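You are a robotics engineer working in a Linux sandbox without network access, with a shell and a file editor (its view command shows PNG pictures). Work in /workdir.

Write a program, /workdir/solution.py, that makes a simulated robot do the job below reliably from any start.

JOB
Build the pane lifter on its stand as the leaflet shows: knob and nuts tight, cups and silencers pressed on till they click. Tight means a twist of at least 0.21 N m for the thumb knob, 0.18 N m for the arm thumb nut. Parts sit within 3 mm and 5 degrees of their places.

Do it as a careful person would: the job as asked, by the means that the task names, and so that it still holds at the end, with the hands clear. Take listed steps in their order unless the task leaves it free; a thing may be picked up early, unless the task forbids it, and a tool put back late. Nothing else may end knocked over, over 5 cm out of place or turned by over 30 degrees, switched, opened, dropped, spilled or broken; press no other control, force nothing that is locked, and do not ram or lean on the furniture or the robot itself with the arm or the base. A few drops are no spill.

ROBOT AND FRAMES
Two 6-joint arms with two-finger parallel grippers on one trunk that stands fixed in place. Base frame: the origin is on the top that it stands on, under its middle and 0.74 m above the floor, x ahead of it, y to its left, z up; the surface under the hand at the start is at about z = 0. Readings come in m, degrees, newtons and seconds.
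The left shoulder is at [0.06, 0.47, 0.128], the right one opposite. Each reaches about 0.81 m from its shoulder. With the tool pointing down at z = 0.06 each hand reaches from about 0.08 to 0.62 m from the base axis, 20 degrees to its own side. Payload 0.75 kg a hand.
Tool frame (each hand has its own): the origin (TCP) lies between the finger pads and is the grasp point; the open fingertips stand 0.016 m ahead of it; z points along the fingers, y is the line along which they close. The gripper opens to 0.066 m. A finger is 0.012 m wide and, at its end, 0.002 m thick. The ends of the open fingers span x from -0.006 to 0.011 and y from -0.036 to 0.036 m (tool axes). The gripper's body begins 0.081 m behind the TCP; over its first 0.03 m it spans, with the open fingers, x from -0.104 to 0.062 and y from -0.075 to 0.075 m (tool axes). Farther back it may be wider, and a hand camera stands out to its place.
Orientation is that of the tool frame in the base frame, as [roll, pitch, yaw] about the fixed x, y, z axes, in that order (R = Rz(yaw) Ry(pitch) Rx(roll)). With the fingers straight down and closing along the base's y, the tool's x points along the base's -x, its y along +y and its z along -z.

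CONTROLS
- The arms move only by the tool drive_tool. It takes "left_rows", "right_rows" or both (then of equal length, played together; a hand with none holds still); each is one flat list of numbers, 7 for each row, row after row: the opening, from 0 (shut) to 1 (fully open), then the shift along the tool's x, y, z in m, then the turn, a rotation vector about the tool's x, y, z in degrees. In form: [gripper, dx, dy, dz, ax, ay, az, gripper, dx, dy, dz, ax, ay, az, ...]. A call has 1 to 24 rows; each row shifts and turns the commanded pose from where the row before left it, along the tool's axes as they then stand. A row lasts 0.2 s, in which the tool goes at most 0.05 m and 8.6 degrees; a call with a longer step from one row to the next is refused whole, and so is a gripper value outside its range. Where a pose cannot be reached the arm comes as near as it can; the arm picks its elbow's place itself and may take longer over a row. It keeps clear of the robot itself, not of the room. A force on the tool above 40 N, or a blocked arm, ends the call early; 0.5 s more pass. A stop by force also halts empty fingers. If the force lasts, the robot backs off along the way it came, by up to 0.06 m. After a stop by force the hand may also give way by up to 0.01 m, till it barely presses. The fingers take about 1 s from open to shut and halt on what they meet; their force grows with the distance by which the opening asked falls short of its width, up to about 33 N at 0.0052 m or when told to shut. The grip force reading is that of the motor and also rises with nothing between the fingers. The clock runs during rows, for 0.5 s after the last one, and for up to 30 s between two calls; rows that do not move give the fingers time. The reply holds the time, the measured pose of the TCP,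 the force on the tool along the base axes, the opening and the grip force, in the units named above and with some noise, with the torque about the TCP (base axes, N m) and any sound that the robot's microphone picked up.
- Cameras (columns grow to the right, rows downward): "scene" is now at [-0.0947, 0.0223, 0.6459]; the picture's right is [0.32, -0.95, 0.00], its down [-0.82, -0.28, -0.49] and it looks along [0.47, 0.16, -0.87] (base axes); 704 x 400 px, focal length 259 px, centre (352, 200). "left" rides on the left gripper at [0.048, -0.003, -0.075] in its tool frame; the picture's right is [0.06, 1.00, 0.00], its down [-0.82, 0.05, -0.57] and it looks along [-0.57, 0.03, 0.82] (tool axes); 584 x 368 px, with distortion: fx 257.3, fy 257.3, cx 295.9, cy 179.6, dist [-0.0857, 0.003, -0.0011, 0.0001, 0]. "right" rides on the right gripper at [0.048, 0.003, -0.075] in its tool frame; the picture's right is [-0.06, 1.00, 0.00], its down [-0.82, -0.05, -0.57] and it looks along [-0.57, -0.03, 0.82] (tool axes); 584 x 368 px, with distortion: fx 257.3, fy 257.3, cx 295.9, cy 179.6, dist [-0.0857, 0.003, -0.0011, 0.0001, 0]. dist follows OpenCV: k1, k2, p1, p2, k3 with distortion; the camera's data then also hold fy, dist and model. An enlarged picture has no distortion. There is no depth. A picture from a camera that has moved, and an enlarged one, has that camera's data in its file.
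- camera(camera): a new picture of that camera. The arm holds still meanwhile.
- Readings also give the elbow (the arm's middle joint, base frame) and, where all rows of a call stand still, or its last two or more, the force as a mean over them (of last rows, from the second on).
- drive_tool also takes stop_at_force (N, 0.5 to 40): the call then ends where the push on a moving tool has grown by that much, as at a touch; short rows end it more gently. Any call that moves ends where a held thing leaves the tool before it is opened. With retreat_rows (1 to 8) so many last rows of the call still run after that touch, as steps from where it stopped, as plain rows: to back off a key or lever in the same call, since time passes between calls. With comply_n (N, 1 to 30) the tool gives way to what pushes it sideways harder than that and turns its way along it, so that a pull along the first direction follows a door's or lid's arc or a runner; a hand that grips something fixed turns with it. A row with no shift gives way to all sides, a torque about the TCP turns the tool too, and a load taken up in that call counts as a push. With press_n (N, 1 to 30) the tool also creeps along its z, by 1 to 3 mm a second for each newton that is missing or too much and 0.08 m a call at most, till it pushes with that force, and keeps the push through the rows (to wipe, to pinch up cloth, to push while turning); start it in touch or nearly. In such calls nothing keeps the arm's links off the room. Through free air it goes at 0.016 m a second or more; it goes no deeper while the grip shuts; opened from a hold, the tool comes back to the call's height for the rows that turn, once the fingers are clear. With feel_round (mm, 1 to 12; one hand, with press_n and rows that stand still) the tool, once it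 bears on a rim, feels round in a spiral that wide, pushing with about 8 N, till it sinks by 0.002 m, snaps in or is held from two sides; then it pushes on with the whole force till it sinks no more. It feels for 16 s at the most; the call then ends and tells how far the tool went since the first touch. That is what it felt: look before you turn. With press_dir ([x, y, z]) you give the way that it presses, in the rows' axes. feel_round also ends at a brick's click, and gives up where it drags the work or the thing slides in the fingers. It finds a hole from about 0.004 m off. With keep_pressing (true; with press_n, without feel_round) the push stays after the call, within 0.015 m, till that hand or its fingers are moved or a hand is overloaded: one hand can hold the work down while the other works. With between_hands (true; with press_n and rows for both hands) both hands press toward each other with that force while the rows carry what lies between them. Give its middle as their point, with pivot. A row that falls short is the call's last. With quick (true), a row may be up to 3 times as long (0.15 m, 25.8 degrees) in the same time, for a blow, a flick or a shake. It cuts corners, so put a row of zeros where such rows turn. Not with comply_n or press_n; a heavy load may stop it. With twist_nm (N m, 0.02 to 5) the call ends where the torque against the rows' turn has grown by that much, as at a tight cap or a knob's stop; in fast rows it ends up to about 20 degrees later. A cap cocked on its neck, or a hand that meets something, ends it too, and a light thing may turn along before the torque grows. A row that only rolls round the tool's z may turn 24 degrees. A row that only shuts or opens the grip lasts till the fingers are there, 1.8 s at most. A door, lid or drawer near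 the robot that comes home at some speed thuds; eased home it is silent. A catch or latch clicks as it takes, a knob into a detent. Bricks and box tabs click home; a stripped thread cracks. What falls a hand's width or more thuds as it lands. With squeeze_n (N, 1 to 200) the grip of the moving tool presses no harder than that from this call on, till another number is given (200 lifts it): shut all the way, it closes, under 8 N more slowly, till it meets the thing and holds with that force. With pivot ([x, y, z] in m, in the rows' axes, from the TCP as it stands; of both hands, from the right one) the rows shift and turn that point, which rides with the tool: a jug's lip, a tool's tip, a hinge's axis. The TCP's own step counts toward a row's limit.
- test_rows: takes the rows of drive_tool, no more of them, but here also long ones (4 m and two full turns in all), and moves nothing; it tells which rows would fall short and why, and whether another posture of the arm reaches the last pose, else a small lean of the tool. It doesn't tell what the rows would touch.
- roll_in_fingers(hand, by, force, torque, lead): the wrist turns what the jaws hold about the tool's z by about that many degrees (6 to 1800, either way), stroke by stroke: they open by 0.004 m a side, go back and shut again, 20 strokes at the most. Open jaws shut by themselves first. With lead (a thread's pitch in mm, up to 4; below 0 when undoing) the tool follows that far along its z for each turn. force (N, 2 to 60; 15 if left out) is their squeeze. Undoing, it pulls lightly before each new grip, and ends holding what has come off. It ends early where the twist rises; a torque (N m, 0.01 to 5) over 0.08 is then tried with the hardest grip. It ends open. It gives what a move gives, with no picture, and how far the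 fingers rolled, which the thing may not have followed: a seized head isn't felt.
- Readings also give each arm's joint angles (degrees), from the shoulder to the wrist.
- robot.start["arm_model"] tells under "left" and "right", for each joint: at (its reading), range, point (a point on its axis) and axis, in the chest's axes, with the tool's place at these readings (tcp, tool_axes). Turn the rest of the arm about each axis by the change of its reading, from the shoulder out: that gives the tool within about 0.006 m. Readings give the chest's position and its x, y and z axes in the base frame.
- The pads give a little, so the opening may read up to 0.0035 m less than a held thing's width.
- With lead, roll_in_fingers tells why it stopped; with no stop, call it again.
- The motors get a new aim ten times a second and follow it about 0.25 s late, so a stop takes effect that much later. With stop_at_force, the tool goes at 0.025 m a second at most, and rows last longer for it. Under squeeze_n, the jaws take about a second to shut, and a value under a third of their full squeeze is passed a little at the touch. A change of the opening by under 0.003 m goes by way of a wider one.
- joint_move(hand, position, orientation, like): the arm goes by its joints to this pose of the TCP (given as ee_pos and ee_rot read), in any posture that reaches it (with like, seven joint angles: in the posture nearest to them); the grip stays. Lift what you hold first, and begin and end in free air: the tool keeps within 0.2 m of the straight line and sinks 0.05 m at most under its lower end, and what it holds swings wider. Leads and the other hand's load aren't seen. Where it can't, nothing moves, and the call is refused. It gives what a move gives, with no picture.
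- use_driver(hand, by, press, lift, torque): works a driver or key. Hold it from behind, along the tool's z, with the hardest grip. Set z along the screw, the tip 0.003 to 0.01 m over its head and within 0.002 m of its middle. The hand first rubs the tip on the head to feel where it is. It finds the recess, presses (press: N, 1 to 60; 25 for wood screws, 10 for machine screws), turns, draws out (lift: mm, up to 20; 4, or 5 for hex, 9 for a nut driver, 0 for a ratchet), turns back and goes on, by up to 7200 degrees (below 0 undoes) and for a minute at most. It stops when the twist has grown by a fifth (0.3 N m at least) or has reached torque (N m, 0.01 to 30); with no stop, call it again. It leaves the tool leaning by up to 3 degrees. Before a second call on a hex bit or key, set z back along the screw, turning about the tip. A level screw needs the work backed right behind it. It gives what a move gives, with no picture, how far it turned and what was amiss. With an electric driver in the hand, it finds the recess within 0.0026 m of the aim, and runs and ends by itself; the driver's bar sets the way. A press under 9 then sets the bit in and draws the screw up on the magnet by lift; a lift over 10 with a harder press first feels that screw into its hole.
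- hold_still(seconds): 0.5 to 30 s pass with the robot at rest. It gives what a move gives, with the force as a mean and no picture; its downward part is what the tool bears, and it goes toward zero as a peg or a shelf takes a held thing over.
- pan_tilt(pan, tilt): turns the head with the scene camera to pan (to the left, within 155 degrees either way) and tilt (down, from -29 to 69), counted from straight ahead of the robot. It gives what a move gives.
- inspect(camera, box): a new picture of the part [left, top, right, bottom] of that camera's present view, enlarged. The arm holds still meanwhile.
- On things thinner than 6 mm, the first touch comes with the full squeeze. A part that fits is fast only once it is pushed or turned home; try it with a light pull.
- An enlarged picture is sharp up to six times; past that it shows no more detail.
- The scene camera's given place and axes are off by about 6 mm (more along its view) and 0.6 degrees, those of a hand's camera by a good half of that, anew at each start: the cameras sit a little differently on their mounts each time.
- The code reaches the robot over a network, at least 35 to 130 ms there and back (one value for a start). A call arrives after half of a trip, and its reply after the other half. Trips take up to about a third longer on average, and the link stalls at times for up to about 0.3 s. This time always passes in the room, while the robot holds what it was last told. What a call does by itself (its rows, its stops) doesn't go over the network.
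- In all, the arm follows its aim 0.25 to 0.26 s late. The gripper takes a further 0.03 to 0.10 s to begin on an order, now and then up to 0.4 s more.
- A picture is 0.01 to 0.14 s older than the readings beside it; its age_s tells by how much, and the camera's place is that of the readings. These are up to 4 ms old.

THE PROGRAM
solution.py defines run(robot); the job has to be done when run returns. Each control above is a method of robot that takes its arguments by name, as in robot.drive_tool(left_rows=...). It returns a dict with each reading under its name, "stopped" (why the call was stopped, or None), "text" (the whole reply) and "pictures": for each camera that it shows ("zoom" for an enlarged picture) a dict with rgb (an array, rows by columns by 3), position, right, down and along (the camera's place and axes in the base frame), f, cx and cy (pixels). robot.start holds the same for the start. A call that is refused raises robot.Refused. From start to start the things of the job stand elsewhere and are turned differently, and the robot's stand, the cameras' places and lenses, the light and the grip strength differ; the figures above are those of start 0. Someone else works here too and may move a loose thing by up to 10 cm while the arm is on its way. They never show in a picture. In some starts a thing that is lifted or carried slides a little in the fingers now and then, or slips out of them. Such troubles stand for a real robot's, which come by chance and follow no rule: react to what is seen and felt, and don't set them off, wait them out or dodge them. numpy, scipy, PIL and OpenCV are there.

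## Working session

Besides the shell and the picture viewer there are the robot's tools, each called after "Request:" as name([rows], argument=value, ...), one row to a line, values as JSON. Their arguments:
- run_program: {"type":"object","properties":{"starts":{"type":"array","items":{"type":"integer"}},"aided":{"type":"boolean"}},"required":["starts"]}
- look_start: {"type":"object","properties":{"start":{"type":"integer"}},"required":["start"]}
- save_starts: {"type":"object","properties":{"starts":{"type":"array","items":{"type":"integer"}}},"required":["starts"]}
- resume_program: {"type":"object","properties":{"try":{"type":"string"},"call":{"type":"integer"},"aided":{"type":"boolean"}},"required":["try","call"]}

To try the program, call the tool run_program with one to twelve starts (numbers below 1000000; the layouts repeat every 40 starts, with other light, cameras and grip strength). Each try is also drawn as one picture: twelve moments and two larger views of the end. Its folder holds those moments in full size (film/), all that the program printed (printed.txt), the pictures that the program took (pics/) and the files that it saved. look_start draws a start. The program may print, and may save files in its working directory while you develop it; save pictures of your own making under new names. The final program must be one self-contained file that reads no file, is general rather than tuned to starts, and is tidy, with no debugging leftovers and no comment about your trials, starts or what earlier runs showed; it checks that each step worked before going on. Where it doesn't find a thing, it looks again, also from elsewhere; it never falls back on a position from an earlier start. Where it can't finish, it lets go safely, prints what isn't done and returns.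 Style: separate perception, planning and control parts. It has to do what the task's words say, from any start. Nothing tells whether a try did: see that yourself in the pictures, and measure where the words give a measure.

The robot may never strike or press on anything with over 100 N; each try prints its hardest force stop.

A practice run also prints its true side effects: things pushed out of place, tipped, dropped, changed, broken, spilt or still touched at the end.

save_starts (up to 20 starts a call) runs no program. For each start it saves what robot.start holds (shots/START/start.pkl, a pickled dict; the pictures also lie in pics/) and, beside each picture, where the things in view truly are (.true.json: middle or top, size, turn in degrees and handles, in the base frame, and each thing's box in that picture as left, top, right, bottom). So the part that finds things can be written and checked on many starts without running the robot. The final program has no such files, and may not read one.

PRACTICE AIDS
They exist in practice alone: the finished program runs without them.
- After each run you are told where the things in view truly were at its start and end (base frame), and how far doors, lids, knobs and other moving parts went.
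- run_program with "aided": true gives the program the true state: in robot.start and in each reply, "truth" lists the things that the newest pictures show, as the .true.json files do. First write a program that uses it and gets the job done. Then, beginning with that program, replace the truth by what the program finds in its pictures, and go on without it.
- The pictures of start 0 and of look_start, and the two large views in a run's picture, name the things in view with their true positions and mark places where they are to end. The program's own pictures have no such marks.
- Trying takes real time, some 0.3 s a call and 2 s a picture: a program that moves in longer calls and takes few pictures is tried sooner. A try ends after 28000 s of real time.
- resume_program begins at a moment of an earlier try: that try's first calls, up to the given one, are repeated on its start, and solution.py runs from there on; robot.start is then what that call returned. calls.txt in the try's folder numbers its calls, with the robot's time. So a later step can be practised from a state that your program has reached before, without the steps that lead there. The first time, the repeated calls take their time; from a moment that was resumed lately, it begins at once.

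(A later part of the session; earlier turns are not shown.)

Request:
run_program(starts=[140,143,145,149,152,157])

```text
start 140: the program ran to its end; ended at 1387 s after 924 calls; force stops 0; side effects: none; picture: runs/049_start140/film.png
truly, at the start (base frame, m): main beam middle [0.328, 0.061, 0.018], turned 176.0 degrees; vacuum ejector middle [0.482, 0.271, 0.011], turned 13.0 degrees; cross arm middle [0.114, 0.186, 0.025], turned 171.0 degrees; buffer sleeve middle [0.303, -0.2, 0.012], turned 99.0 degrees; buffer sleeve middle [0.209, -0.517, 0.012], turned -30.0 degrees; cross arm middle [0.445, 0.182, 0.025], turned -104.0 degrees; buffer sleeve middle [0.243, -0.428, 0.012], turned -15.0 degrees; buffer sleeve middle [0.195, -0.225, 0.012], turned 63.0 degrees; thumb knob middle [0.356, -0.193, 0.01], turned 62.0 degrees; arm thumb nut middle [0.478, -0.2, 0.008], turned 143.0 degrees; exhaust silencer middle [0.436, -0.285, 0.016], turned 177.0 degrees; bellows suction cup middle [0.258, -0.06, 0.016], turned -51.0 degrees; bellows suction cup middle [0.495, -0.062, 0.016], turned -135.0 degrees; arm thumb nut middle [0.377, -0.345, 0.008], turned -51.0 degrees; exhaust silencer middle [0.402, -0.209, 0.016], turned -2.0 degrees; bellows suction cup middle [0.158, -0.312, 0.016], turned 54.0 degrees
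truly, at the end (base frame, m): main beam middle [0.36, -0.07, 0.068], turned -90.0 degrees; vacuum ejector middle [0.361, -0.07, 0.073], turned -90.0 degrees; cross arm middle [0.36, 0.026, 0.087], turned -90.0 degrees; buffer sleeve middle [0.158, -0.157, 0.012], turned 21.0 degrees; buffer sleeve middle [0.209, -0.517, 0.012], turned -30.0 degrees; cross arm middle [0.361, -0.167, 0.087], turned 90.0 degrees; buffer sleeve middle [0.243, -0.428, 0.012], turned -15.0 degrees; buffer sleeve middle [0.195, -0.225, 0.012], turned 63.0 degrees; thumb knob middle [0.36, -0.07, 0.093], turned 71.0 degrees; arm thumb nut middle [0.077, -0.177, 0.008], turned -37.0 degrees; exhaust silencer middle [0.436, -0.285, 0.016], turned 177.0 degrees; bellows suction cup middle [0.258, -0.06, 0.016], turned -51.0 degrees; bellows suction cup middle [0.495, -0.062, 0.016], turned -135.0 degrees; arm thumb nut middle [0.377, -0.345, 0.008], turned -51.0 degrees; exhaust silencer middle [0.437, -0.079, 0.008], turned 108.0 degrees; bellows suction cup middle [0.158, -0.312, 0.016], turned 54.0 degrees
1387s c924 The pane lifter is built.
cpu 136 mem 231

start 143: the program ran to its end; ended at 1375 s after 840 calls; force stops 0; side effects: none; picture: runs/049_start143/film.png
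truly, at the start (base frame, m): main beam middle [0.217, 0.459, 0.018], turned 122.0 degrees; vacuum ejector middle [0.49, 0.457, 0.011], turned -107.0 degrees; cross arm middle [0.389, 0.325, 0.025], turned 28.0 degrees; buffer sleeve middle [0.115, -0.191, 0.012], turned -60.0 degrees; buffer sleeve middle [0.156, 0.025, 0.012], turned -61.0 degrees; cross arm middle [0.276, 0.254, 0.025], turned 176.0 degrees; buffer sleeve middle [0.191, 0.066, 0.012], turned -5.0 degrees; buffer sleeve middle [0.254, -0.407, 0.012], turned 51.0 degrees; thumb knob middle [0.393, 0.191, 0.01], turned -80.0 degrees; arm thumb nut middle [0.084, -0.133, 0.008], turned -131.0 degrees; exhaust silencer middle [0.393, -0.385, 0.016], turned -71.0 degrees; bellows suction cup middle [0.338, -0.113, 0.016], turned 75.0 degrees; bellows suction cup middle [0.255, -0.111, 0.016], turned 120.0 degrees; arm thumb nut middle [0.465, 0.16, 0.008], turned -102.0 degrees; exhaust silencer middle [0.193, -0.222, 0.016], turned 163.0 degrees; bellows suction cup middle [0.584, -0.31, 0.016], turned 111.0 degrees
truly, at the end (base frame, m): main beam middle [0.31, 0.079, 0.068], turned -90.0 degrees; vacuum ejector middle [0.31, 0.08, 0.073], turned -90.0 degrees; cross arm middle [0.311, -0.018, 0.087], turned -90.0 degrees; buffer sleeve middle [0.115, -0.191, 0.012], turned -60.0 degrees; buffer sleeve middle [0.156, 0.025, 0.012], turned -61.0 degrees; cross arm middle [0.31, 0.176, 0.087], turned 91.0 degrees; buffer sleeve middle [0.191, 0.066, 0.012], turned -5.0 degrees; buffer sleeve middle [0.254, -0.407, 0.012], turned 51.0 degrees; thumb knob middle [0.31, 0.08, 0.093], turned -6.0 degrees; arm thumb nut middle [0.084, -0.133, 0.008], turned -131.0 degrees; exhaust silencer middle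 [0.393, -0.385, 0.016], turned -71.0 degrees; bellows suction cup middle [0.338, -0.113, 0.016], turned 75.0 degrees; bellows suction cup middle [0.255, -0.111, 0.016], turned 120.0 degrees; arm thumb nut middle [0.465, 0.16, 0.008], turned -102.0 degrees; exhaust silencer middle [0.193, -0.222, 0.016], turned 163.0 degrees; bellows suction cup middle [0.584, -0.31, 0.016], turned 111.0 degrees
1375s c840 The pane lifter is built.
cpu 110 mem 249

start 145: the program ran to its end; ended at 1581 s after 979 calls; force stops 0; side effects: none; picture: runs/049_start145/film.png
truly, at the start (base frame, m): main beam middle [0.098, 0.295, 0.018], turned 6.0 degrees; vacuum ejector middle [0.208, 0.439, 0.011], turned 103.0 degrees; cross arm middle [0.503, 0.315, 0.025], turned 13.0 degrees; buffer sleeve middle [0.423, 0.144, 0.012], turned 16.0 degrees; buffer sleeve middle [0.281, -0.266, 0.012], turned -8.0 degrees; cross arm middle [0.308, 0.278, 0.025], turned -166.0 degrees; buffer sleeve middle [0.337, -0.083, 0.012], turned -179.0 degrees; buffer sleeve middle [0.185, -0.399, 0.012], turned -21.0 degrees; thumb knob middle [0.17, -0.19, 0.01], turned -163.0 degrees; arm thumb nut middle [0.453, 0.055, 0.008], turned -117.0 degrees; exhaust silencer middle [0.187, -0.024, 0.016], turned -137.0 degrees; bellows suction cup middle [0.201, 0.211, 0.016], turned -63.0 degrees; bellows suction cup middle [0.402, -0.006, 0.016], turned 44.0 degrees; arm thumb nut middle [0.454, -0.302, 0.008], turned 115.0 degrees; exhaust silencer middle [0.183, -0.257, 0.016], turned 28.0 degrees; bellows suction cup middle [0.27, -0.326, 0.016], turned 169.0 degrees
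truly, at the end (base frame, m): main beam middle [0.31, 0.08, 0.068], turned 90.0 degrees; vacuum ejector middle [0.311, 0.08, 0.073], turned -90.0 degrees; cross arm middle [0.094, 0.043, 0.012], turned 180.0 degrees; buffer sleeve middle [0.523, 0.095, 0.012], turned 107.0 degrees; buffer sleeve middle [0.281, -0.266, 0.012], turned -8.0 degrees; cross arm middle [0.31, 0.177, 0.087], turned 90.0 degrees; buffer sleeve middle [0.178, -0.179, 0.012], turned 92.0 degrees; buffer sleeve middle [0.185, -0.399, 0.012], turned -21.0 degrees; thumb knob middle [0.31, 0.08, 0.093], turned -79.0 degrees; arm thumb nut middle [0.321, 0.359, 0.008], turned -57.0 degrees; exhaust silencer middle [0.279, 0.28, 0.016], turned 57.0 degrees; bellows suction cup middle [0.201, 0.211, 0.016], turned -63.0 degrees; bellows suction cup middle [0.083, -0.162, 0.016], turned -167.0 degrees; arm thumb nut middle [0.454, -0.302, 0.008], turned 115.0 degrees; exhaust silencer middle [0.183, -0.257, 0.016], turned 28.0 degrees; bellows suction cup middle [0.27, -0.326, 0.016], turned 169.0 degrees
1576s c978 Stopping: the right cross arm would not go on
1580s c979 Not done: right cross arm, left thumb nut, right thumb nut, left silencer, right silencer, far left sleeve, ne
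cpu 188 mem 231

start 149: the program ran to its end; ended at 3399 s after 1549 calls; force stops 0; side effects: none; picture: runs/049_start149/film.png
truly, at the start (base frame, m): main beam middle [0.203, 0.242, 0.018], turned 172.0 degrees; vacuum ejector middle [0.534, 0.412, 0.011], turned 147.0 degrees; cross arm middle [0.425, 0.183, 0.025], turned 1.0 degrees; buffer sleeve middle [0.218, 0.175, 0.012], turned 97.0 degrees; buffer sleeve middle [0.477, -0.008, 0.012], turned -4.0 degrees; cross arm middle [0.375, 0.271, 0.025], turned 177.0 degrees; buffer sleeve middle [0.236, 0.083, 0.012], turned 52.0 degrees; buffer sleeve middle [0.18, -0.029, 0.012], turned 12.0 degrees; thumb knob middle [0.266, -0.285, 0.01], turned 7.0 degrees; arm thumb nut middle [0.428, 0.071, 0.008], turned -98.0 degrees; exhaust silencer middle [0.266, -0.021, 0.016], turned -4.0 degrees; bellows suction cup middle [0.164, 0.072, 0.016], turned 34.0 degrees; bellows suction cup middle [0.221, -0.165, 0.016], turned 70.0 degrees; arm thumb nut middle [0.389, -0.03, 0.008], turned 74.0 degrees; exhaust silencer middle [0.143, -0.085, 0.016], turned -128.0 degrees; bellows suction cup middle [0.451, -0.177, 0.016], turned -115.0 degrees
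truly, at the end (base frame, m): main beam middle [0.31, 0.08, 0.068], turned 90.0 degrees; vacuum ejector middle [0.311, 0.08, 0.073], turned 90.0 degrees; cross arm middle [0.31, 0.177, 0.087], turned -89.0 degrees; buffer sleeve middle [0.218, 0.175, 0.012], turned 97.0 degrees; buffer sleeve middle [0.477, -0.008, 0.012], turned -4.0 degrees; cross arm middle [0.388, 0.017, 0.057], turned 91.0 degrees; buffer sleeve middle [0.236, 0.083, 0.012], turned 52.0 degrees; buffer sleeve middle [0.18, -0.029, 0.012], turned 12.0 degrees; thumb knob middle [0.31, 0.08, 0.093], turned -164.0 degrees; arm thumb nut middle [0.428, 0.071, 0.008], turned -98.0 degrees; exhaust silencer middle [0.303, 0.318, 0.016], turned 176.0 degrees; bellows suction cup middle [0.164, 0.072, 0.016], turned 34.0 degrees; bellows suction cup middle [0.221, -0.165, 0.016], turned 70.0 degrees; arm thumb nut middle [0.083, -0.182, 0.008], turned -107.0 degrees; exhaust silencer middle [0.143, -0.085, 0.016], turned -128.0 degrees; bellows suction cup middle [0.451, -0.177, 0.016], turned -115.0 degrees
254s c176 The label of the ejector could not be read
3387s c1547 Stopping: the right cross arm would not go on
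3399s c1549 Not done: right cross arm, left thumb nut, right thumb nut, left silencer, right silencer, far left sleeve, ne
cpu 367 mem 216

start 152: the program ran to its end; ended at 2263 s after 1104 calls; force stops 0; side effects: none; picture: runs/049_start152/film.png
truly, at the start (base frame, m): main beam middle [0.205, 0.234, 0.018], turned -160.0 degrees; vacuum ejector middle [0.54, 0.388, 0.011], turned 17.0 degrees; cross arm middle [0.231, 0.118, 0.025], turned -73.0 degrees; buffer sleeve middle [0.492, -0.212, 0.012], turned 34.0 degrees; buffer sleeve middle [0.482, -0.33, 0.012], turned 30.0 degrees; cross arm middle [0.502, 0.235, 0.025], turned 95.0 degrees; buffer sleeve middle [0.277, -0.07, 0.012], turned -34.0 degrees; buffer sleeve middle [0.354, -0.412, 0.012], turned 67.0 degrees; thumb knob middle [0.528, -0.496, 0.01], turned 73.0 degrees; arm thumb nut middle [0.227, -0.047, 0.008], turned 152.0 degrees; exhaust silencer middle [0.098, -0.33, 0.016], turned -35.0 degrees; bellows suction cup middle [0.484, -0.049, 0.016], turned -171.0 degrees; bellows suction cup middle [0.165, -0.035, 0.016], turned 115.0 degrees; arm thumb nut middle [0.417, -0.247, 0.008], turned 115.0 degrees; exhaust silencer middle [0.239, -0.363, 0.016], turned 48.0 degrees; bellows suction cup middle [0.219, -0.164, 0.016], turned -148.0 degrees
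truly, at the end (base frame, m): main beam middle [0.36, -0.07, 0.068], turned 90.0 degrees; vacuum ejector middle [0.361, -0.07, 0.073], turned -90.0 degrees; cross arm middle [0.36, 0.027, 0.087], turned -90.0 degrees; buffer sleeve middle [0.492, -0.212, 0.012], turned 34.0 degrees; buffer sleeve middle [0.482, -0.33, 0.012], turned 30.0 degrees; cross arm middle [0.44, -0.007, 0.058], turned 83.0 degrees; buffer sleeve middle [0.277, -0.07, 0.012], turned -34.0 degrees; buffer sleeve middle [0.354, -0.412, 0.012], turned 67.0 degrees; thumb knob middle [0.36, -0.07, 0.093], turned -96.0 degrees; arm thumb nut middle [0.227, -0.047, 0.008], turned 152.0 degrees; exhaust silencer middle [0.098, -0.33, 0.016], turned -35.0 degrees; bellows suction cup middle [0.261, -0.262, 0.016], turned 112.0 degrees; bellows suction cup middle [0.165, -0.035, 0.016], turned 115.0 degrees; arm thumb nut middle [0.417, -0.247, 0.008], turned 115.0 degrees; exhaust silencer middle [0.239, -0.363, 0.016], turned 48.0 degrees; bellows suction cup middle [0.219, -0.164, 0.016], turned -148.0 degrees
2258s c1103 Stopping: the right cross arm would not go on
2263s c1104 Not done: right cross arm, left thumb nut, right thumb nut, left silencer, right silencer, far left sleeve, ne
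cpu 236 mem 216

start 157: the program ran to its end; ended at 977 s after 625 calls; force stops 0; side effects: none; picture: runs/049_start157/film.png
truly, at the start (base frame, m): main beam middle [0.152, 0.118, 0.018], turned 79.0 degrees; vacuum ejector middle [0.432, 0.095, 0.011], turned -107.0 degrees; cross arm middle [0.501, 0.467, 0.025], turned -142.0 degrees; buffer sleeve middle [0.142, -0.238, 0.012], turned -178.0 degrees; buffer sleeve middle [0.252, -0.317, 0.012], turned -144.0 degrees; cross arm middle [0.31, 0.318, 0.025], turned -160.0 degrees; buffer sleeve middle [0.241, -0.029, 0.012], turned -137.0 degrees; buffer sleeve middle [0.338, -0.036, 0.012], turned 43.0 degrees; thumb knob middle [0.092, -0.065, 0.01], turned -150.0 degrees; arm thumb nut middle [0.3, -0.168, 0.008], turned -180.0 degrees; exhaust silencer middle [0.244, -0.171, 0.016], turned -130.0 degrees; bellows suction cup middle [0.189, -0.089, 0.016], turned 36.0 degrees; bellows suction cup middle [0.282, 0.179, 0.016], turned -133.0 degrees; arm thumb nut middle [0.302, -0.341, 0.008], turned -77.0 degrees; exhaust silencer middle [0.43, -0.338, 0.016], turned -40.0 degrees; bellows suction cup middle [0.397, -0.115, 0.016], turned -129.0 degrees
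truly, at the end (base frame, m): main beam middle [0.309, 0.081, 0.068], turned 90.0 degrees; vacuum ejector middle [0.309, 0.081, 0.073], turned -90.0 degrees; cross arm middle [0.309, -0.017, 0.087], turned 90.0 degrees; buffer sleeve middle [0.142, -0.238, 0.012], turned -178.0 degrees; buffer sleeve middle [0.252, -0.317, 0.012], turned -144.0 degrees; cross arm middle [0.309, 0.178, 0.087], turned -90.0 degrees; buffer sleeve middle [0.079, 0.18, 0.012], turned 42.0 degrees; buffer sleeve middle [0.081, -0.179, 0.012], turned -138.0 degrees; thumb knob middle [0.31, 0.08, 0.093], turned -7.0 degrees; arm thumb nut middle [0.3, -0.168, 0.008], turned -180.0 degrees; exhaust silencer middle [0.244, -0.171, 0.016], turned -130.0 degrees; bellows suction cup middle [0.189, -0.089, 0.016], turned 36.0 degrees; bellows suction cup middle [0.378, 0.399, 0.016], turned -28.0 degrees; arm thumb nut middle [0.302, -0.341, 0.008], turned -77.0 degrees; exhaust silencer middle [0.43, -0.338, 0.016], turned -40.0 degrees; bellows suction cup middle [0.397, -0.115, 0.016], turned -129.0 degrees
977s c625 The pane lifter is built.
cpu 82 mem 216
```

```bash
cd /workdir/runs; for s in 140 143 157; do echo == $s; grep -E "INJECT|CIRCLE|TRACED|##|PICK cross|PUT|DONE|add cross|forget cross" 049_start$s/log.txt | sed -n '/INJECT/,$p' | cut -c1-210; done
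```

```text
== 140
395s c267 INJECT [ -2.7 -29.1   0. ]
398s c269 ## Setback: dropped on purpose
398s c270  forget cross arm held [356.1  -4.3 124.3]
420s c289 CIRCLE cross arm [360.1  -6.7   0. ]
520s c323 TRACED cross arm 9 (2248, array([343.3,  -7.1,  57.9])) (array([350.2,   0.3,  70.7]), array([ -4.4,   9.9, -79.1]), array([100. ,  94.4,  91.9,  91.3,  91.3,  79.3,  66.4,  65.7,  63.8]))
520s c323  add cross arm inverted [350.2   0.3]
520s c323 PICK cross arm inverted right [350.2   0.3  70.7] lean 15  cpu 46
551s c335 PUT lying spill [  76.8 -178.2] lean 41
566s c350  forget cross arm held [  78.8 -180.    34.7]
578s c354 PICK cross arm upright left [113.6 185.    5.7] lean 0  cpu 48
761s c477 ## Setback: the left cross arm keeps catching
824s c536 DONE left cross arm aside 0.4 h 0.4 ang 1.0
834s c540  add cross arm lying [  73.8 -179.8]
834s c550 PICK cross arm lying right [  74.2 -179.7   12. ] lean 0  cpu 56
856s c563 PUT upright spill [  76.3 -180. ] lean 50
868s c575  forget cross arm held [  80.  -179.7   14. ]
886s c583  add cross arm upright [  73.2 -187. ]
886s c592 PICK cross arm upright right [  74.  -187.3    5.7] lean 0  cpu 60
906s c604 INJECT [-18.8  -3.    0. ]
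908s c606 ## Setback: dropped on purpose
909s c607  forget cross arm held [ 342.6 -170.4  126.1]
915s c612  add cross arm upright [ 349.4 -196.8]
957s c641 ## Setback: the right arm was stopped: stopped in row 7 (right hand): the held thing left the tool; the commanded pose is now the measured one
981s c663 ## Setback: the sleeve is not as it was seen
999s c677 PUT upright  [  80. -180.] lean 0
1020s c693 ## Setback: there is no way to take a cross arm
1050s c710 PUT upright  [ 160. -160.] lean 0
1071s c727 ## Setback: there is no way to take a cross arm
1074s c730 PICK cross arm upright right [ 350.1 -196.6    5.7] lean 30  cpu 96
1078s c733  forget cross arm loose [ 350.1 -196.6    5.7]
1078s c734 ## Setback: the cross arm is not as it was seen
1094s c740  add cross arm upright [ 380.3 -202. ]
1099s c752 PICK cross arm upright right [ 380.6 -201.9    5.7] lean 0  cpu 106
1117s c763 INJECT [31.9 -3.5  0. ]
1120s c765 ## Setback: dropped on purpose
1121s c766  forget cross arm held [ 395.3 -160.1  127.2]
1131s c783 CIRCLE cross arm [ 395.  -162.7    0. ]
1238s c819 TRACED cross arm 9 (731, array([ 402.7, -139.8,   56.4])) (array([ 411. , -139. ,   52.3]), array([36.4, 53.6,  1. ]), array([85.8, 83.5, 83. , 82.1, 81.2, 81. , 77.9, 77.2, 75.6]))
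1238s c819  add cross arm lying [ 411. -139.]
1238s c819 PICK cross arm lying right [ 411.  -139.    52.3] lean 0  cpu 122
1266s c831 PUT lying  [100.  -74.3] lean 36
1288s c848 PICK cross arm lying left [100.6 -79.4  12. ] lean 0  cpu 126
1308s c861 PUT upright spill [121.8  43.2] lean 50
1324s c875  forget cross arm held [119.4  39.3  11.9]
1329s c878  add cross arm upright [123.2  46.1]
1329s c878 PICK cross arm upright right [123.2  46.1   5.8] lean 0  cpu 129
1383s c923 DONE right cross arm aside 0.7 h -0.0 ang 1.0
1387s c924 ## The pane lifter is built.
== 143
365s c249 INJECT [-10.5 -51.7  -0. ]
368s c251 ## Setback: dropped on purpose
369s c252  forget cross arm held [296.9 127.  126.2]
379s c269 CIRCLE cross arm [298.3 124.3   0. ]
489s c305 TRACED cross arm 9 (1990, array([300. , 127.2,  77.1])) (array([295.1, 127.5,  85.6]), array([ -3.3,  -3.7, -85. ]), array([99.2, 95.3, 91.9, 91.7, 73.7, 70.9, 69.2, 59.3, 57.4]))
489s c305  add cross arm inverted [295.1 127.5]
489s c305 PICK cross arm upright left [139.5 199.8   5.4] lean 0  cpu 45
544s c346 DONE left cross arm aside 0.4 h 0.2 ang 0.2
544s c346 PICK cross arm inverted left [295.3 127.2  90.4] lean 0  cpu 48
555s c356 PUT lying spill [140.  -56.3] lean 40
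572s c371  forget cross arm held [140.3 -60.3  29.7]
580s c375  add cross arm upright [138. -63.]
580s c375 PICK cross arm upright right [138.1 -63.    5.9] lean 0  cpu 51
602s c387 INJECT [-26.   13.9   0. ]
605s c389 ## Setback: dropped on purpose
606s c390  forget cross arm held [286.1  -2.5 127.9]
618s c407 CIRCLE cross arm [286.3  -2.9   0. ]
722s c441 TRACED cross arm 9 (1020, array([260.2,  11.3,  51.8])) (array([251.2,  12.7,  50.1]), array([-32.5,  53.7,  14.4]), array([88.9, 87.3, 87. , 86.4, 85.9, 85.8, 84.8, 81.7, 78.5]))
722s c441  add cross arm lying [251.2  12.7]
722s c441 PICK cross arm lying right [251.2  12.7  50.1] lean 14  cpu 66
743s c451 PUT lying  [155.  -97.1] lean 32
764s c466 PICK cross arm lying right [162.1 -95.4  12. ] lean 0  cpu 69
775s c476 PUT upright spill [ 323.2 -198.2] lean 50
793s c490  forget cross arm held [ 320.4 -200.2   12.8]
800s c493  add cross arm upright [ 327.3 -196.1]
800s c493 PICK cross arm upright right [ 327.3 -196.1    5.7] lean 0  cpu 72
816s c504 INJECT [-41.7  40.6   0. ]
819s c506 ## Setback: dropped on purpose
820s c507  forget cross arm held [266.1  24.2 129.9]
841s c526 CIRCLE cross arm [268.   24.4   0. ]
944s c560 TRACED cross arm 9 (1398, array([265.7,  13.7,  50.3])) (array([255.4,  12.8,  51.2]), array([-34.7, -48.8, -19.4]), array([95.9, 94.5, 92.4, 91.2, 88.7, 88.2, 77.8, 72. , 67. ]))
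944s c560  add cross arm lying [255.4  12.8]
944s c560 PICK cross arm lying right [255.4  12.8  51.2] lean 19  cpu 96
976s c571 PUT lying  [155.  -97.1] lean 35
990s c586 PICK cross arm lying right [ 160.4 -100.1   12.1] lean 0  cpu 99
1008s c599 PUT upright spill [ 323.2 -198.2] lean 50
1026s c613  forget cross arm held [ 320.7 -200.    13. ]
1032s c616  add cross arm upright [ 321.1 -189.9]
1032s c616 PICK cross arm upright right [ 321.2 -189.9    5.8] lean 0  cpu 104
1218s c734 ## Setback: the right cross arm keeps catching
1366s c838 DONE right cross arm aside 0.8 h 1.1 ang 0.4
1375s c840 ## The pane lifter is built.
== 157
452s c304 INJECT [ 32.4 -40.4   0. ]
455s c306 ## Setback: dropped on purpose
456s c307  forget cross arm held [342.8 134.7 127.9]
462s c312  add cross arm upright [410.3 129.7]
467s c322  forget cross arm loose [410.3 130.1   5.8]
467s c322 CIRCLE cross arm [343.8 134.1   0. ]
575s c358 TRACED cross arm 9 (874, array([401.8, 129.9,  19.8])) (array([407.9, 131.4,  10.1]), array([  4.1,   1. , -85.7]), array([99. , 98.4, 98.4, 98. , 97.1, 96.2, 95.4, 93.9, 89.9]))
575s c358  add cross arm inverted [407.9 131.4]
575s c358 PICK cross arm upright left [311.4 317.3   5.7] lean 0  cpu 49
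603s c371 ## Setback: the left arm was stopped: stopped in row 1 (left hand): the held thing left the tool; the commanded pose is now the measured one
604s c372  forget cross arm held [311.5 317.3  52. ]
613s c378  add cross arm upright [322.4 322.6]
618s c388 PICK cross arm upright left [322.7 322.3   5.7] lean 0  cpu 53
668s c430 DONE left cross arm aside 0.3 h 0.9 ang 0.4
668s c430 PICK cross arm inverted left [407.  131.1  10.7] lean 15  cpu 57
679s c433  forget cross arm loose [407.3 131.2  10.6]
679s c434  add cross arm upright [408.6 131.7]
679s c434 ## Setback: the cross arm is not as it was seen
681s c437 PICK cross arm upright left [408.3 131.5   5.9] lean 15  cpu 59
703s c449 INJECT [-32.2  51.4   0. ]
706s c451 ## Setback: dropped on purpose
706s c452  forget cross arm held [275.7  38.4 126.5]
719s c466 CIRCLE cross arm [274.1  37.2   0. ]
822s c500 TRACED cross arm 9 (1263, array([265.2,   3.7,  53. ])) (array([255. ,   1.3,  50.5]), array([-33.5, -49.8, -19.6]), array([95.3, 93.4, 93. , 92.7, 89.5, 89.4, 84.1, 78.4, 71.8]))
822s c500  add cross arm lying [255.    1.3]
822s c500 PICK cross arm lying right [255.    1.3  50.5] lean 19  cpu 73
842s c511 PUT lying  [ 217.1 -235. ] lean 33
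858s c526 PICK cross arm lying right [ 221.  -239.1   12. ] lean 0  cpu 75
873s c537 PUT upright spill [  83.2 -101.8] lean 50
894s c551  forget cross arm held [ 79.2 -99.4  12.6]
905s c557  add cross arm upright [  83.9 -102.9]
905s c563 PICK cross arm upright right [  84.5 -103.3    5.7] lean 30  cpu 79
926s c575 ## Setback: the right arm was stopped: stopped in row 1 (right hand): the held thing left the tool; the commanded pose is now the measured one
926s c576  forget cross arm held [  84.5 -102.9   54.3]
929s c579  add cross arm upright [  86.4 -106.5]
929s c579 PICK cross arm upright right [  86.4 -106.5    5.9] lean 30  cpu 81
969s c623 DONE right cross arm aside 0.0 h 0.6 ang 0.2
977s c625 ## The pane lifter is built.
```

```bash
cd /workdir/runs; for s in 145 149 152; do echo == $s; grep -E "INJECT|CIRCLE|TRACED|##|PICK cross|PUT|DONE|add cross|STOP" 049_start$s/log.txt | sed -n '/INJECT/,$p' | cut -c1-200 | head -62; done
```

```text
== 145
392s c282 INJECT [24.1 -9.5  0. ]
394s c284 ## Setback: dropped on purpose
398s c288 PICK cross arm upright left [308.9 279.5   5.8] lean 0  cpu 27
437s c329 DONE left cross arm aside 0.1 h 0.4 ang 0.3
521s c397  add cross arm upright [423.8 153. ]
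527s c401 ## Setback: the sleeve is not as it was seen
557s c432 PUT upright  [320. 360.] lean 0
580s c449 ## Setback: there is no way to take a cross arm
593s c467 PICK cross arm upright left [423.9 153.1   5.8] lean 15  cpu 56
620s c480 INJECT [-12.6   9.8   0. ]
622s c482 ## Setback: dropped on purpose
645s c493  add cross arm upright [274.2 -10. ]
674s c518 PUT upright  [280. 280.] lean 0
693s c534 ## Setback: there is no way to take a cross arm
722s c551 PUT upright  [ 180. -180.] lean 0
736s c567 ## Setback: there is no way to take a cross arm
748s c575  add cross arm lying [259.4  -8.1]
748s c585 CIRCLE cross arm [277.1 -10.3   0. ]
849s c619 TRACED cross arm 9 (722, array([259. , -12.1,  55. ])) (array([253.9, -10.4,  50.2]), array([-31.4,  53.2,  17.2]), array([92.9, 92.9, 90. , 88.2, 87.4, 83.8, 82.8, 82.1, 78.1]))
849s c619  add cross arm lying [253.9 -10.4]
849s c619 PICK cross arm lying right [253.9 -10.4  50.2] lean 17  cpu 90
870s c630 PUT lying  [ 257.1 -175. ] lean 31
890s c645 PICK cross arm lying right [ 259.8 -177.7   12. ] lean 0  cpu 92
900s c655 PUT upright spill [ 258.2 -176.8] lean 50
928s c675  add cross arm upright [ 254.1 -172. ]
928s c684 PICK cross arm upright right [ 254.8 -172.3    5.7] lean 0  cpu 96
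958s c697 INJECT [31.5 37.3 -0. ]
960s c699 ## Setback: dropped on purpose
977s c718 CIRCLE cross arm [344.1  20.5   0. ]
1075s c752 TRACED cross arm 9 (1576, array([349.4,  18.9,  56.6])) (array([353.5,  19.2,  62. ]), array([ 27.5, -28.1, -48.7]), array([99.2, 96.4, 94.7, 91.1, 90.9, 86.8, 82.4, 74.5, 73.6]))
1075s c752  add cross arm inverted [353.5  19.2]
1100s c756 ## Setback: there is no way to take a cross arm
1103s c759 PICK cross arm inverted left [353.3  18.4  61. ] lean 42  cpu 120
1110s c764 ## Setback: the cross arm is not as it was seen
1123s c781 CIRCLE cross arm [354.2  19.2   0. ]
1222s c815 TRACED cross arm 9 (1583, array([349.3,  19. ,  56.5])) (array([353.9,  19.3,  61.7]), array([ 27.4, -28.1, -48.8]), array([100. ,  96.2,  95.7,  92.7,  89.9,  82.3,  81. ,  74.5,  71.2]))
1222s c815  add cross arm inverted [353.9  19.3]
1246s c819 ## Setback: there is no way to take a cross arm
1248s c822 PICK cross arm inverted left [353.6  18.4  60.8] lean 42  cpu 143
1256s c827 ## Setback: the cross arm is not as it was seen
1269s c844 CIRCLE cross arm [354.3  19.3   0. ]
1367s c878 TRACED cross arm 9 (1577, array([349.7,  19.2,  56.3])) (array([353.5,  19.4,  62.2]), array([ 27.6, -28.1, -48.7]), array([100. ,  96.2,  95. ,  92.7,  89.9,  83.1,  82.6,  77.2,  73.6]))
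1367s c878  add cross arm inverted [353.5  19.4]
1390s c882 ## Setback: there is no way to take a cross arm
1393s c885 PICK cross arm inverted left [353.4  18.6  61.2] lean 43  cpu 165
1400s c890 ## Setback: the cross arm is not as it was seen
1414s c907 CIRCLE cross arm [354.1  19.3   0. ]
1512s c941 TRACED cross arm 9 (1582, array([349.6,  19.2,  56.4])) (array([353.5,  19.5,  62.3]), array([ 27.5, -28. , -48.8]), array([100. ,  96.2,  95. ,  91.8,  89.9,  84.6,  82.1,  74.8,  73.3]))
1512s c941  add cross arm inverted [353.5  19.5]
1536s c945 ## Setback: there is no way to take a cross arm
1538s c948 PICK cross arm inverted left [353.6  18.6  61. ] lean 43  cpu 186
1552s c959 PUT lying spill [123.7  40. ] lean 40
1576s c978 ## Stopping: the right cross arm would not go on
1580s c979 ## Not done: right cross arm, left thumb nut, right thumb nut, left silencer, right silencer, far left sleeve, near left sleeve, far right sleeve, near right sleeve, far left cup, near left
== 149
536s c374 INJECT [ -3.9 -38.6  -0. ]
539s c376 ## Setback: dropped on purpose
553s c391 CIRCLE cross arm [304.1 144.6   0. ]
660s c428 TRACED cross arm 9 (1105, array([298. , 149.3,  73.3])) (array([293. , 150.1,  73.7]), array([-0., 86.,  4.]), array([92.4, 92. , 90.5, 87.7, 86.7, 82. , 80.8, 70.2, 57.9]))
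660s c428  add cross arm lying [293.  150.1]
660s c428 PICK cross arm lying left [293.  150.1  73.7] lean 0  cpu 55
690s c441 PUT upright spill [340.  403.7] lean 50
716s c460 PICK cross arm upright left [ 82.  161.7   5.7] lean 0  cpu 57
757s c501 DONE left cross arm aside 0.4 h -0.6 ang 0.2
762s c504  add cross arm upright [339.2 405.5]
762s c510 PICK cross arm upright left [339.9 405.8   5.7] lean 0  cpu 66
782s c522 INJECT [34.7 42.2 -0. ]
786s c524 ## Setback: dropped on purpose
801s c539 CIRCLE cross arm [342.3  26.8   0. ]
900s c573 TRACED cross arm 9 (1142, array([367.2,  18.3,  39.7])) (array([378.2,  18.1,  39.1]), array([ 28.4,   1.2, -61.6]), array([93.1, 91.4, 89.8, 85.5, 84.1, 83.3, 82.2, 80.7, 70.9]))
900s c573  add cross arm inverted [378.2  18.1]
900s c573 PICK cross arm inverted left [378.2  18.1  39.1] lean 0  cpu 84
926s c579 ## Setback: the cross arm is not as it was seen
940s c593 CIRCLE cross arm [377.   18.4   0. ]
1039s c627 TRACED cross arm 9 (1098, array([369.4,  18.7,  39. ])) (array([377.3,  17.8,  39.8]), array([ 28.5,   0.8, -61.4]), array([95.1, 93.1, 87.3, 84.1, 84. , 81.4, 79.8, 73.6, 73.6]))
1039s c627  add cross arm inverted [377.3  17.8]
1039s c627 PICK cross arm inverted left [377.3  17.8  39.8] lean 0  cpu 101
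1065s c633 ## Setback: the cross arm is not as it was seen
1079s c647 CIRCLE cross arm [377.   18.2   0. ]
1178s c681 TRACED cross arm 9 (1092, array([368.6,  18.7,  39.2])) (array([378.4,  18. ,  39.2]), array([ 28.8,   1.4, -61.2]), array([95.4, 90.7, 87.3, 85.6, 84. , 78. , 77.9, 77.7, 74.5]))
1178s c681  add cross arm inverted [378.4  18. ]
1178s c681 PICK cross arm inverted left [378.4  18.   39.2] lean 0  cpu 116
1202s c687 ## Setback: the cross arm is not as it was seen
1216s c701 CIRCLE cross arm [377.1  18.2   0. ]
1316s c735 TRACED cross arm 9 (1089, array([369.6,  18.6,  38.9])) (array([378.4,  17.9,  39.4]), array([ 28.8,   1.2, -61.2]), array([91.5, 88.7, 88.6, 87.7, 84.8, 80.4, 75.6, 72.6, 68.5]))
1316s c735  add cross arm inverted [378.4  17.9]
1316s c735 PICK cross arm inverted left [378.4  17.9  39.4] lean 0  cpu 133
1340s c741 ## Setback: the cross arm is not as it was seen
1354s c755 CIRCLE cross arm [377.4  18.2   0. ]
1453s c789 TRACED cross arm 9 (1099, array([369.6,  18.6,  39. ])) (array([378.6,  17.8,  39. ]), array([ 28.6,   1.1, -61.4]), array([94.3, 86.5, 85.6, 84.1, 82.7, 82.6, 77.3, 76.7, 72.4]))
1453s c789  add cross arm inverted [378.6  17.8]
1453s c789 PICK cross arm inverted left [378.6  17.8  39. ] lean 0  cpu 148
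1478s c795 ## Setback: the cross arm is not as it was seen
1491s c809 CIRCLE cross arm [377.4  18.1   0. ]
1590s c843 TRACED cross arm 9 (1098, array([369.3,  18.5,  39.3])) (array([378.7,  17.8,  39.3]), array([ 28.8,   0.7, -61.2]), array([95.4, 94.9, 90.1, 87.4, 84.8, 77.7, 77.6, 76.2, 76. ]))
1590s c843  add cross arm inverted [378.7  17.8]
1590s c843 PICK cross arm inverted left [378.7  17.8  39.3] lean 0  cpu 164
1615s c849 ## Setback: the cross arm is not as it was seen
1629s c863 CIRCLE cross arm [377.6  18.    0. ]
1728s c897 TRACED cross arm 9 (1094, array([370.1,  18.4,  39. ])) (array([379.4,  17.8,  39.5]), array([ 28. ,   1.3, -62. ]), array([97.7, 91.6, 85.7, 84.4, 84. , 78.8, 76.8, 76.7, 73.1]))
1728s c897  add cross arm inverted [379.4  17.8]
1728s c897 PICK cross arm inverted right [379.4  17.8  39.5] lean 15  cpu 182
1751s c902 ## Setback: the cross arm is not as it was seen
1772s c918 CIRCLE cross arm [377.6  17.6   0. ]
1872s c952 TRACED cross arm 9 (1091, array([369.4,  18.4,  39.6])) (array([379.1,  17.9,  39.4]), array([ 28.4,   1.4, -61.5]), array([94.4, 91.1, 85.5, 83.1, 81.4, 79.8, 77.1, 76.6, 75.7]))
1872s c952  add cross arm inverted [379.1  17.9]
1872s c952 PICK cross arm inverted left [379.1  17.9  39.4] lean 0  cpu 199
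1897s c958 ## Setback: the cross arm is not as it was seen
1911s c972 CIRCLE cross arm [377.9  18.2   0. ]
2010s c1006 TRACED cross arm 9 (1098, array([369.9,  18.7,  39.2])) (array([379.8,  17.7,  39.5]), array([ 28. ,   1.4, -61.9]), array([95.6, 85.2, 83.3, 81.5, 81. , 80.3, 77.1, 76.8, 75.9]))
2010s c1006  add cross arm inverted [379.8  17.7]
2010s c1006 PICK cross arm inverted right [379.8  17.7  39.5] lean 15  cpu 218
2034s c1011 ## Setback: the cross arm is not as it was seen
2054s c1027 CIRCLE cross arm [378.4  17.9   0. ]
2154s c1061 TRACED cross arm 9 (1089, array([370. ,  18.6,  39.3])) (array([379.4,  17.7,  39.1]), array([ 28.6,   1.4, -61.4]), array([93.3, 85.5, 84. , 83.6, 83. , 82.5, 80.6, 78.3, 77.1]))
2154s c1061  add cross arm inverted [379.4  17.7]
2154s c1061 PICK cross arm inverted left [379.4  17.7  39.1] lean 0  cpu 233
== 152
346s c239 INJECT [ 26. -28.   0.]
349s c241 ## Setback: dropped on purpose
370s c258 CIRCLE cross arm [379.5  -1.8   0. ]
469s c292 TRACED cross arm 9 (1121, array([418.8,  -7.5,  40.6])) (array([428.8,  -7.8,  40.5]), array([ 29.9,  -0.5, -60.1]), array([97.5, 96.8, 93.3, 92. , 90.3, 81.4, 81.1, 76.7, 64. ]))
469s c292  add cross arm inverted [428.8  -7.8]
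469s c292 PICK cross arm inverted right [428.8  -7.8  40.5] lean 15  cpu 38
490s c297 ## Setback: the cross arm is not as it was seen
504s c311 CIRCLE cross arm [428.1  -7.6   0. ]
602s c345 TRACED cross arm 9 (1109, array([419.4,  -7.8,  40.4])) (array([429.4,  -7.7,  40.5]), array([ 29.6,   0.4, -60.4]), array([98.4, 96.4, 93.7, 93.3, 90.4, 83.9, 81.9, 72.2, 64.5]))
602s c345  add cross arm inverted [429.4  -7.7]
602s c345 PICK cross arm inverted right [429.4  -7.7  40.5] lean 15  cpu 53
622s c350 ## Setback: the cross arm is not as it was seen
636s c364 CIRCLE cross arm [428.7  -7.7   0. ]
734s c398 TRACED cross arm 9 (1114, array([419.2,  -7.8,  40.8])) (array([430.1,  -7.9,  40.2]), array([ 29.7,   0.2, -60.3]), array([98.8, 98.4, 92.9, 92.5, 88. , 86.2, 83.7, 75.6, 65.8]))
734s c398  add cross arm inverted [430.1  -7.9]
734s c398 PICK cross arm inverted right [430.1  -7.9  40.2] lean 15  cpu 67
755s c403 ## Setback: the cross arm is not as it was seen
769s c417 CIRCLE cross arm [429.   -7.7   0. ]
867s c451 TRACED cross arm 9 (1123, array([419.2,  -7.9,  40.9])) (array([429.2,  -7.7,  39.7]), array([ 31.1,   0.6, -58.9]), array([98.8, 96.8, 91.9, 91.6, 89.4, 86.5, 81.9, 81.1, 67.1]))
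867s c451  add cross arm inverted [429.2  -7.7]
867s c451 PICK cross arm inverted right [429.2  -7.7  39.7] lean 15  cpu 81
887s c456 ## Setback: the cross arm is not as it was seen
901s c470 CIRCLE cross arm [428.8  -7.9   0. ]
999s c504 TRACED cross arm 9 (1121, array([419.7,  -7.7,  41. ])) (array([430.4,  -7.8,  40.3]), array([ 29.8,   0.3, -60.2]), array([98.4, 97.6, 95. , 92.8, 88.8, 79.4, 79.1, 72.2, 65.8]))
999s c504  add cross arm inverted [430.4  -7.8]
999s c504 PICK cross arm inverted right [430.4  -7.8  40.3] lean 15  cpu 95
1019s c509 ## Setback: the cross arm is not as it was seen
1033s c523 CIRCLE cross arm [429.4  -7.7   0. ]
1131s c557 TRACED cross arm 9 (1128, array([419.6,  -7.7,  40.6])) (array([430.7,  -8. ,  40.3]), array([ 29.6,   0.2, -60.4]), array([100. ,  97.6,  95. ,  92.1,  88.6,  85.4,  81.9,  69.2,  65.8]))
1131s c557  add cross arm inverted [430.7  -8. ]
1131s c557 PICK cross arm inverted right [430.7  -8.   40.3] lean 15  cpu 110
1151s c562 ## Setback: the cross arm is not as it was seen
1165s c576 CIRCLE cross arm [429.5  -7.7   0. ]
1263s c610 TRACED cross arm 9 (1121, array([419.8,  -7.9,  40.8])) (array([430.8,  -8. ,  40.3]), array([ 29.7,   0.3, -60.3]), array([100. ,  98.8,  94.1,  92. ,  88.7,  83.2,  83.1,  82.8,  63.2]))
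1263s c610  add cross arm inverted [430.8  -8. ]
1263s c610 PICK cross arm inverted right [430.8  -8.   40.3] lean 15  cpu 124
1283s c615 ## Setback: the cross arm is not as it was seen
1297s c629 CIRCLE cross arm [429.6  -7.7   0. ]
1396s c663 TRACED cross arm 9 (1134, array([419.9,  -7.9,  41. ])) (array([430.8,  -7.9,  40.4]), array([ 29.7,   0.4, -60.3]), array([98.8, 98.4, 95.8, 90.6, 87. , 83.7, 81.6, 71.1, 63.2]))
1396s c663  add cross arm inverted [430.8  -7.9]
1396s c663 PICK cross arm inverted right [430.8  -7.9  40.4] lean 15  cpu 139
1416s c668 ## Setback: the cross arm is not as it was seen
1430s c682 CIRCLE cross arm [429.7  -7.8   0. ]
1528s c716 TRACED cross arm 9 (1111, array([420.4,  -8.1,  40.7])) (array([431. ,  -7.9,  40.2]), array([ 29.7,   0.7, -60.3]), array([100. ,  97.6,  92. ,  91.7,  87.8,  83.3,  83. ,  78.9,  69.3]))
1528s c716  add cross arm inverted [431.   -7.9]
1528s c716 PICK cross arm inverted right [431.   -7.9  40.2] lean 15  cpu 152
1547s c721 ## Setback: the cross arm is not as it was seen
1561s c735 CIRCLE cross arm [429.9  -7.7   0. ]
1658s c769 TRACED cross arm 9 (1100, array([420.7,  -7.9,  40.6])) (array([431. ,  -7.9,  40.3]), array([ 29.7,   0.5, -60.3]), array([98.4, 95.2, 94.4, 92.4, 88. , 83.3, 80.8, 76.7, 68. ]))
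1658s c769  add cross arm inverted [431.   -7.9]
1658s c769 PICK cross arm inverted right [431.   -7.9  40.3] lean 15  cpu 165
1677s c774 ## Setback: the cross arm is not as it was seen
1691s c788 CIRCLE cross arm [429.9  -7.8   0. ]
1788s c822 TRACED cross arm 9 (1126, array([420.4,  -7.9,  40.6])) (array([431. ,  -8. ,  40.4]), array([ 29.8,  -0.1, -60.2]), array([98.4, 96.4, 93.3, 91.9, 90.4, 84.1, 81.7, 74.4, 69.3]))
1788s c822  add cross arm inverted [431.  -8.]
1788s c822 PICK cross arm inverted right [431.   -8.   40.4] lean 15  cpu 178
1808s c827 ## Setback: the cross arm is not as it was seen
1822s c841 CIRCLE cross arm [430.1  -7.9   0. ]
1919s c875 TRACED cross arm 9 (1103, array([420.6,  -8.1,  40.7])) (array([431.3,  -8. ,  40.2]), array([ 29.7,   0.4, -60.3]), array([100. ,  96.8,  92.9,  91.6,  88.8,  84.1,  78.8,  71.1,  68. ]))
1919s c875  add cross arm inverted [431.3  -8. ]
1919s c875 PICK cross arm inverted right [431.3  -8.   40.2] lean 15  cpu 192
1939s c880 ## Setback: the cross arm is not as it was seen
```

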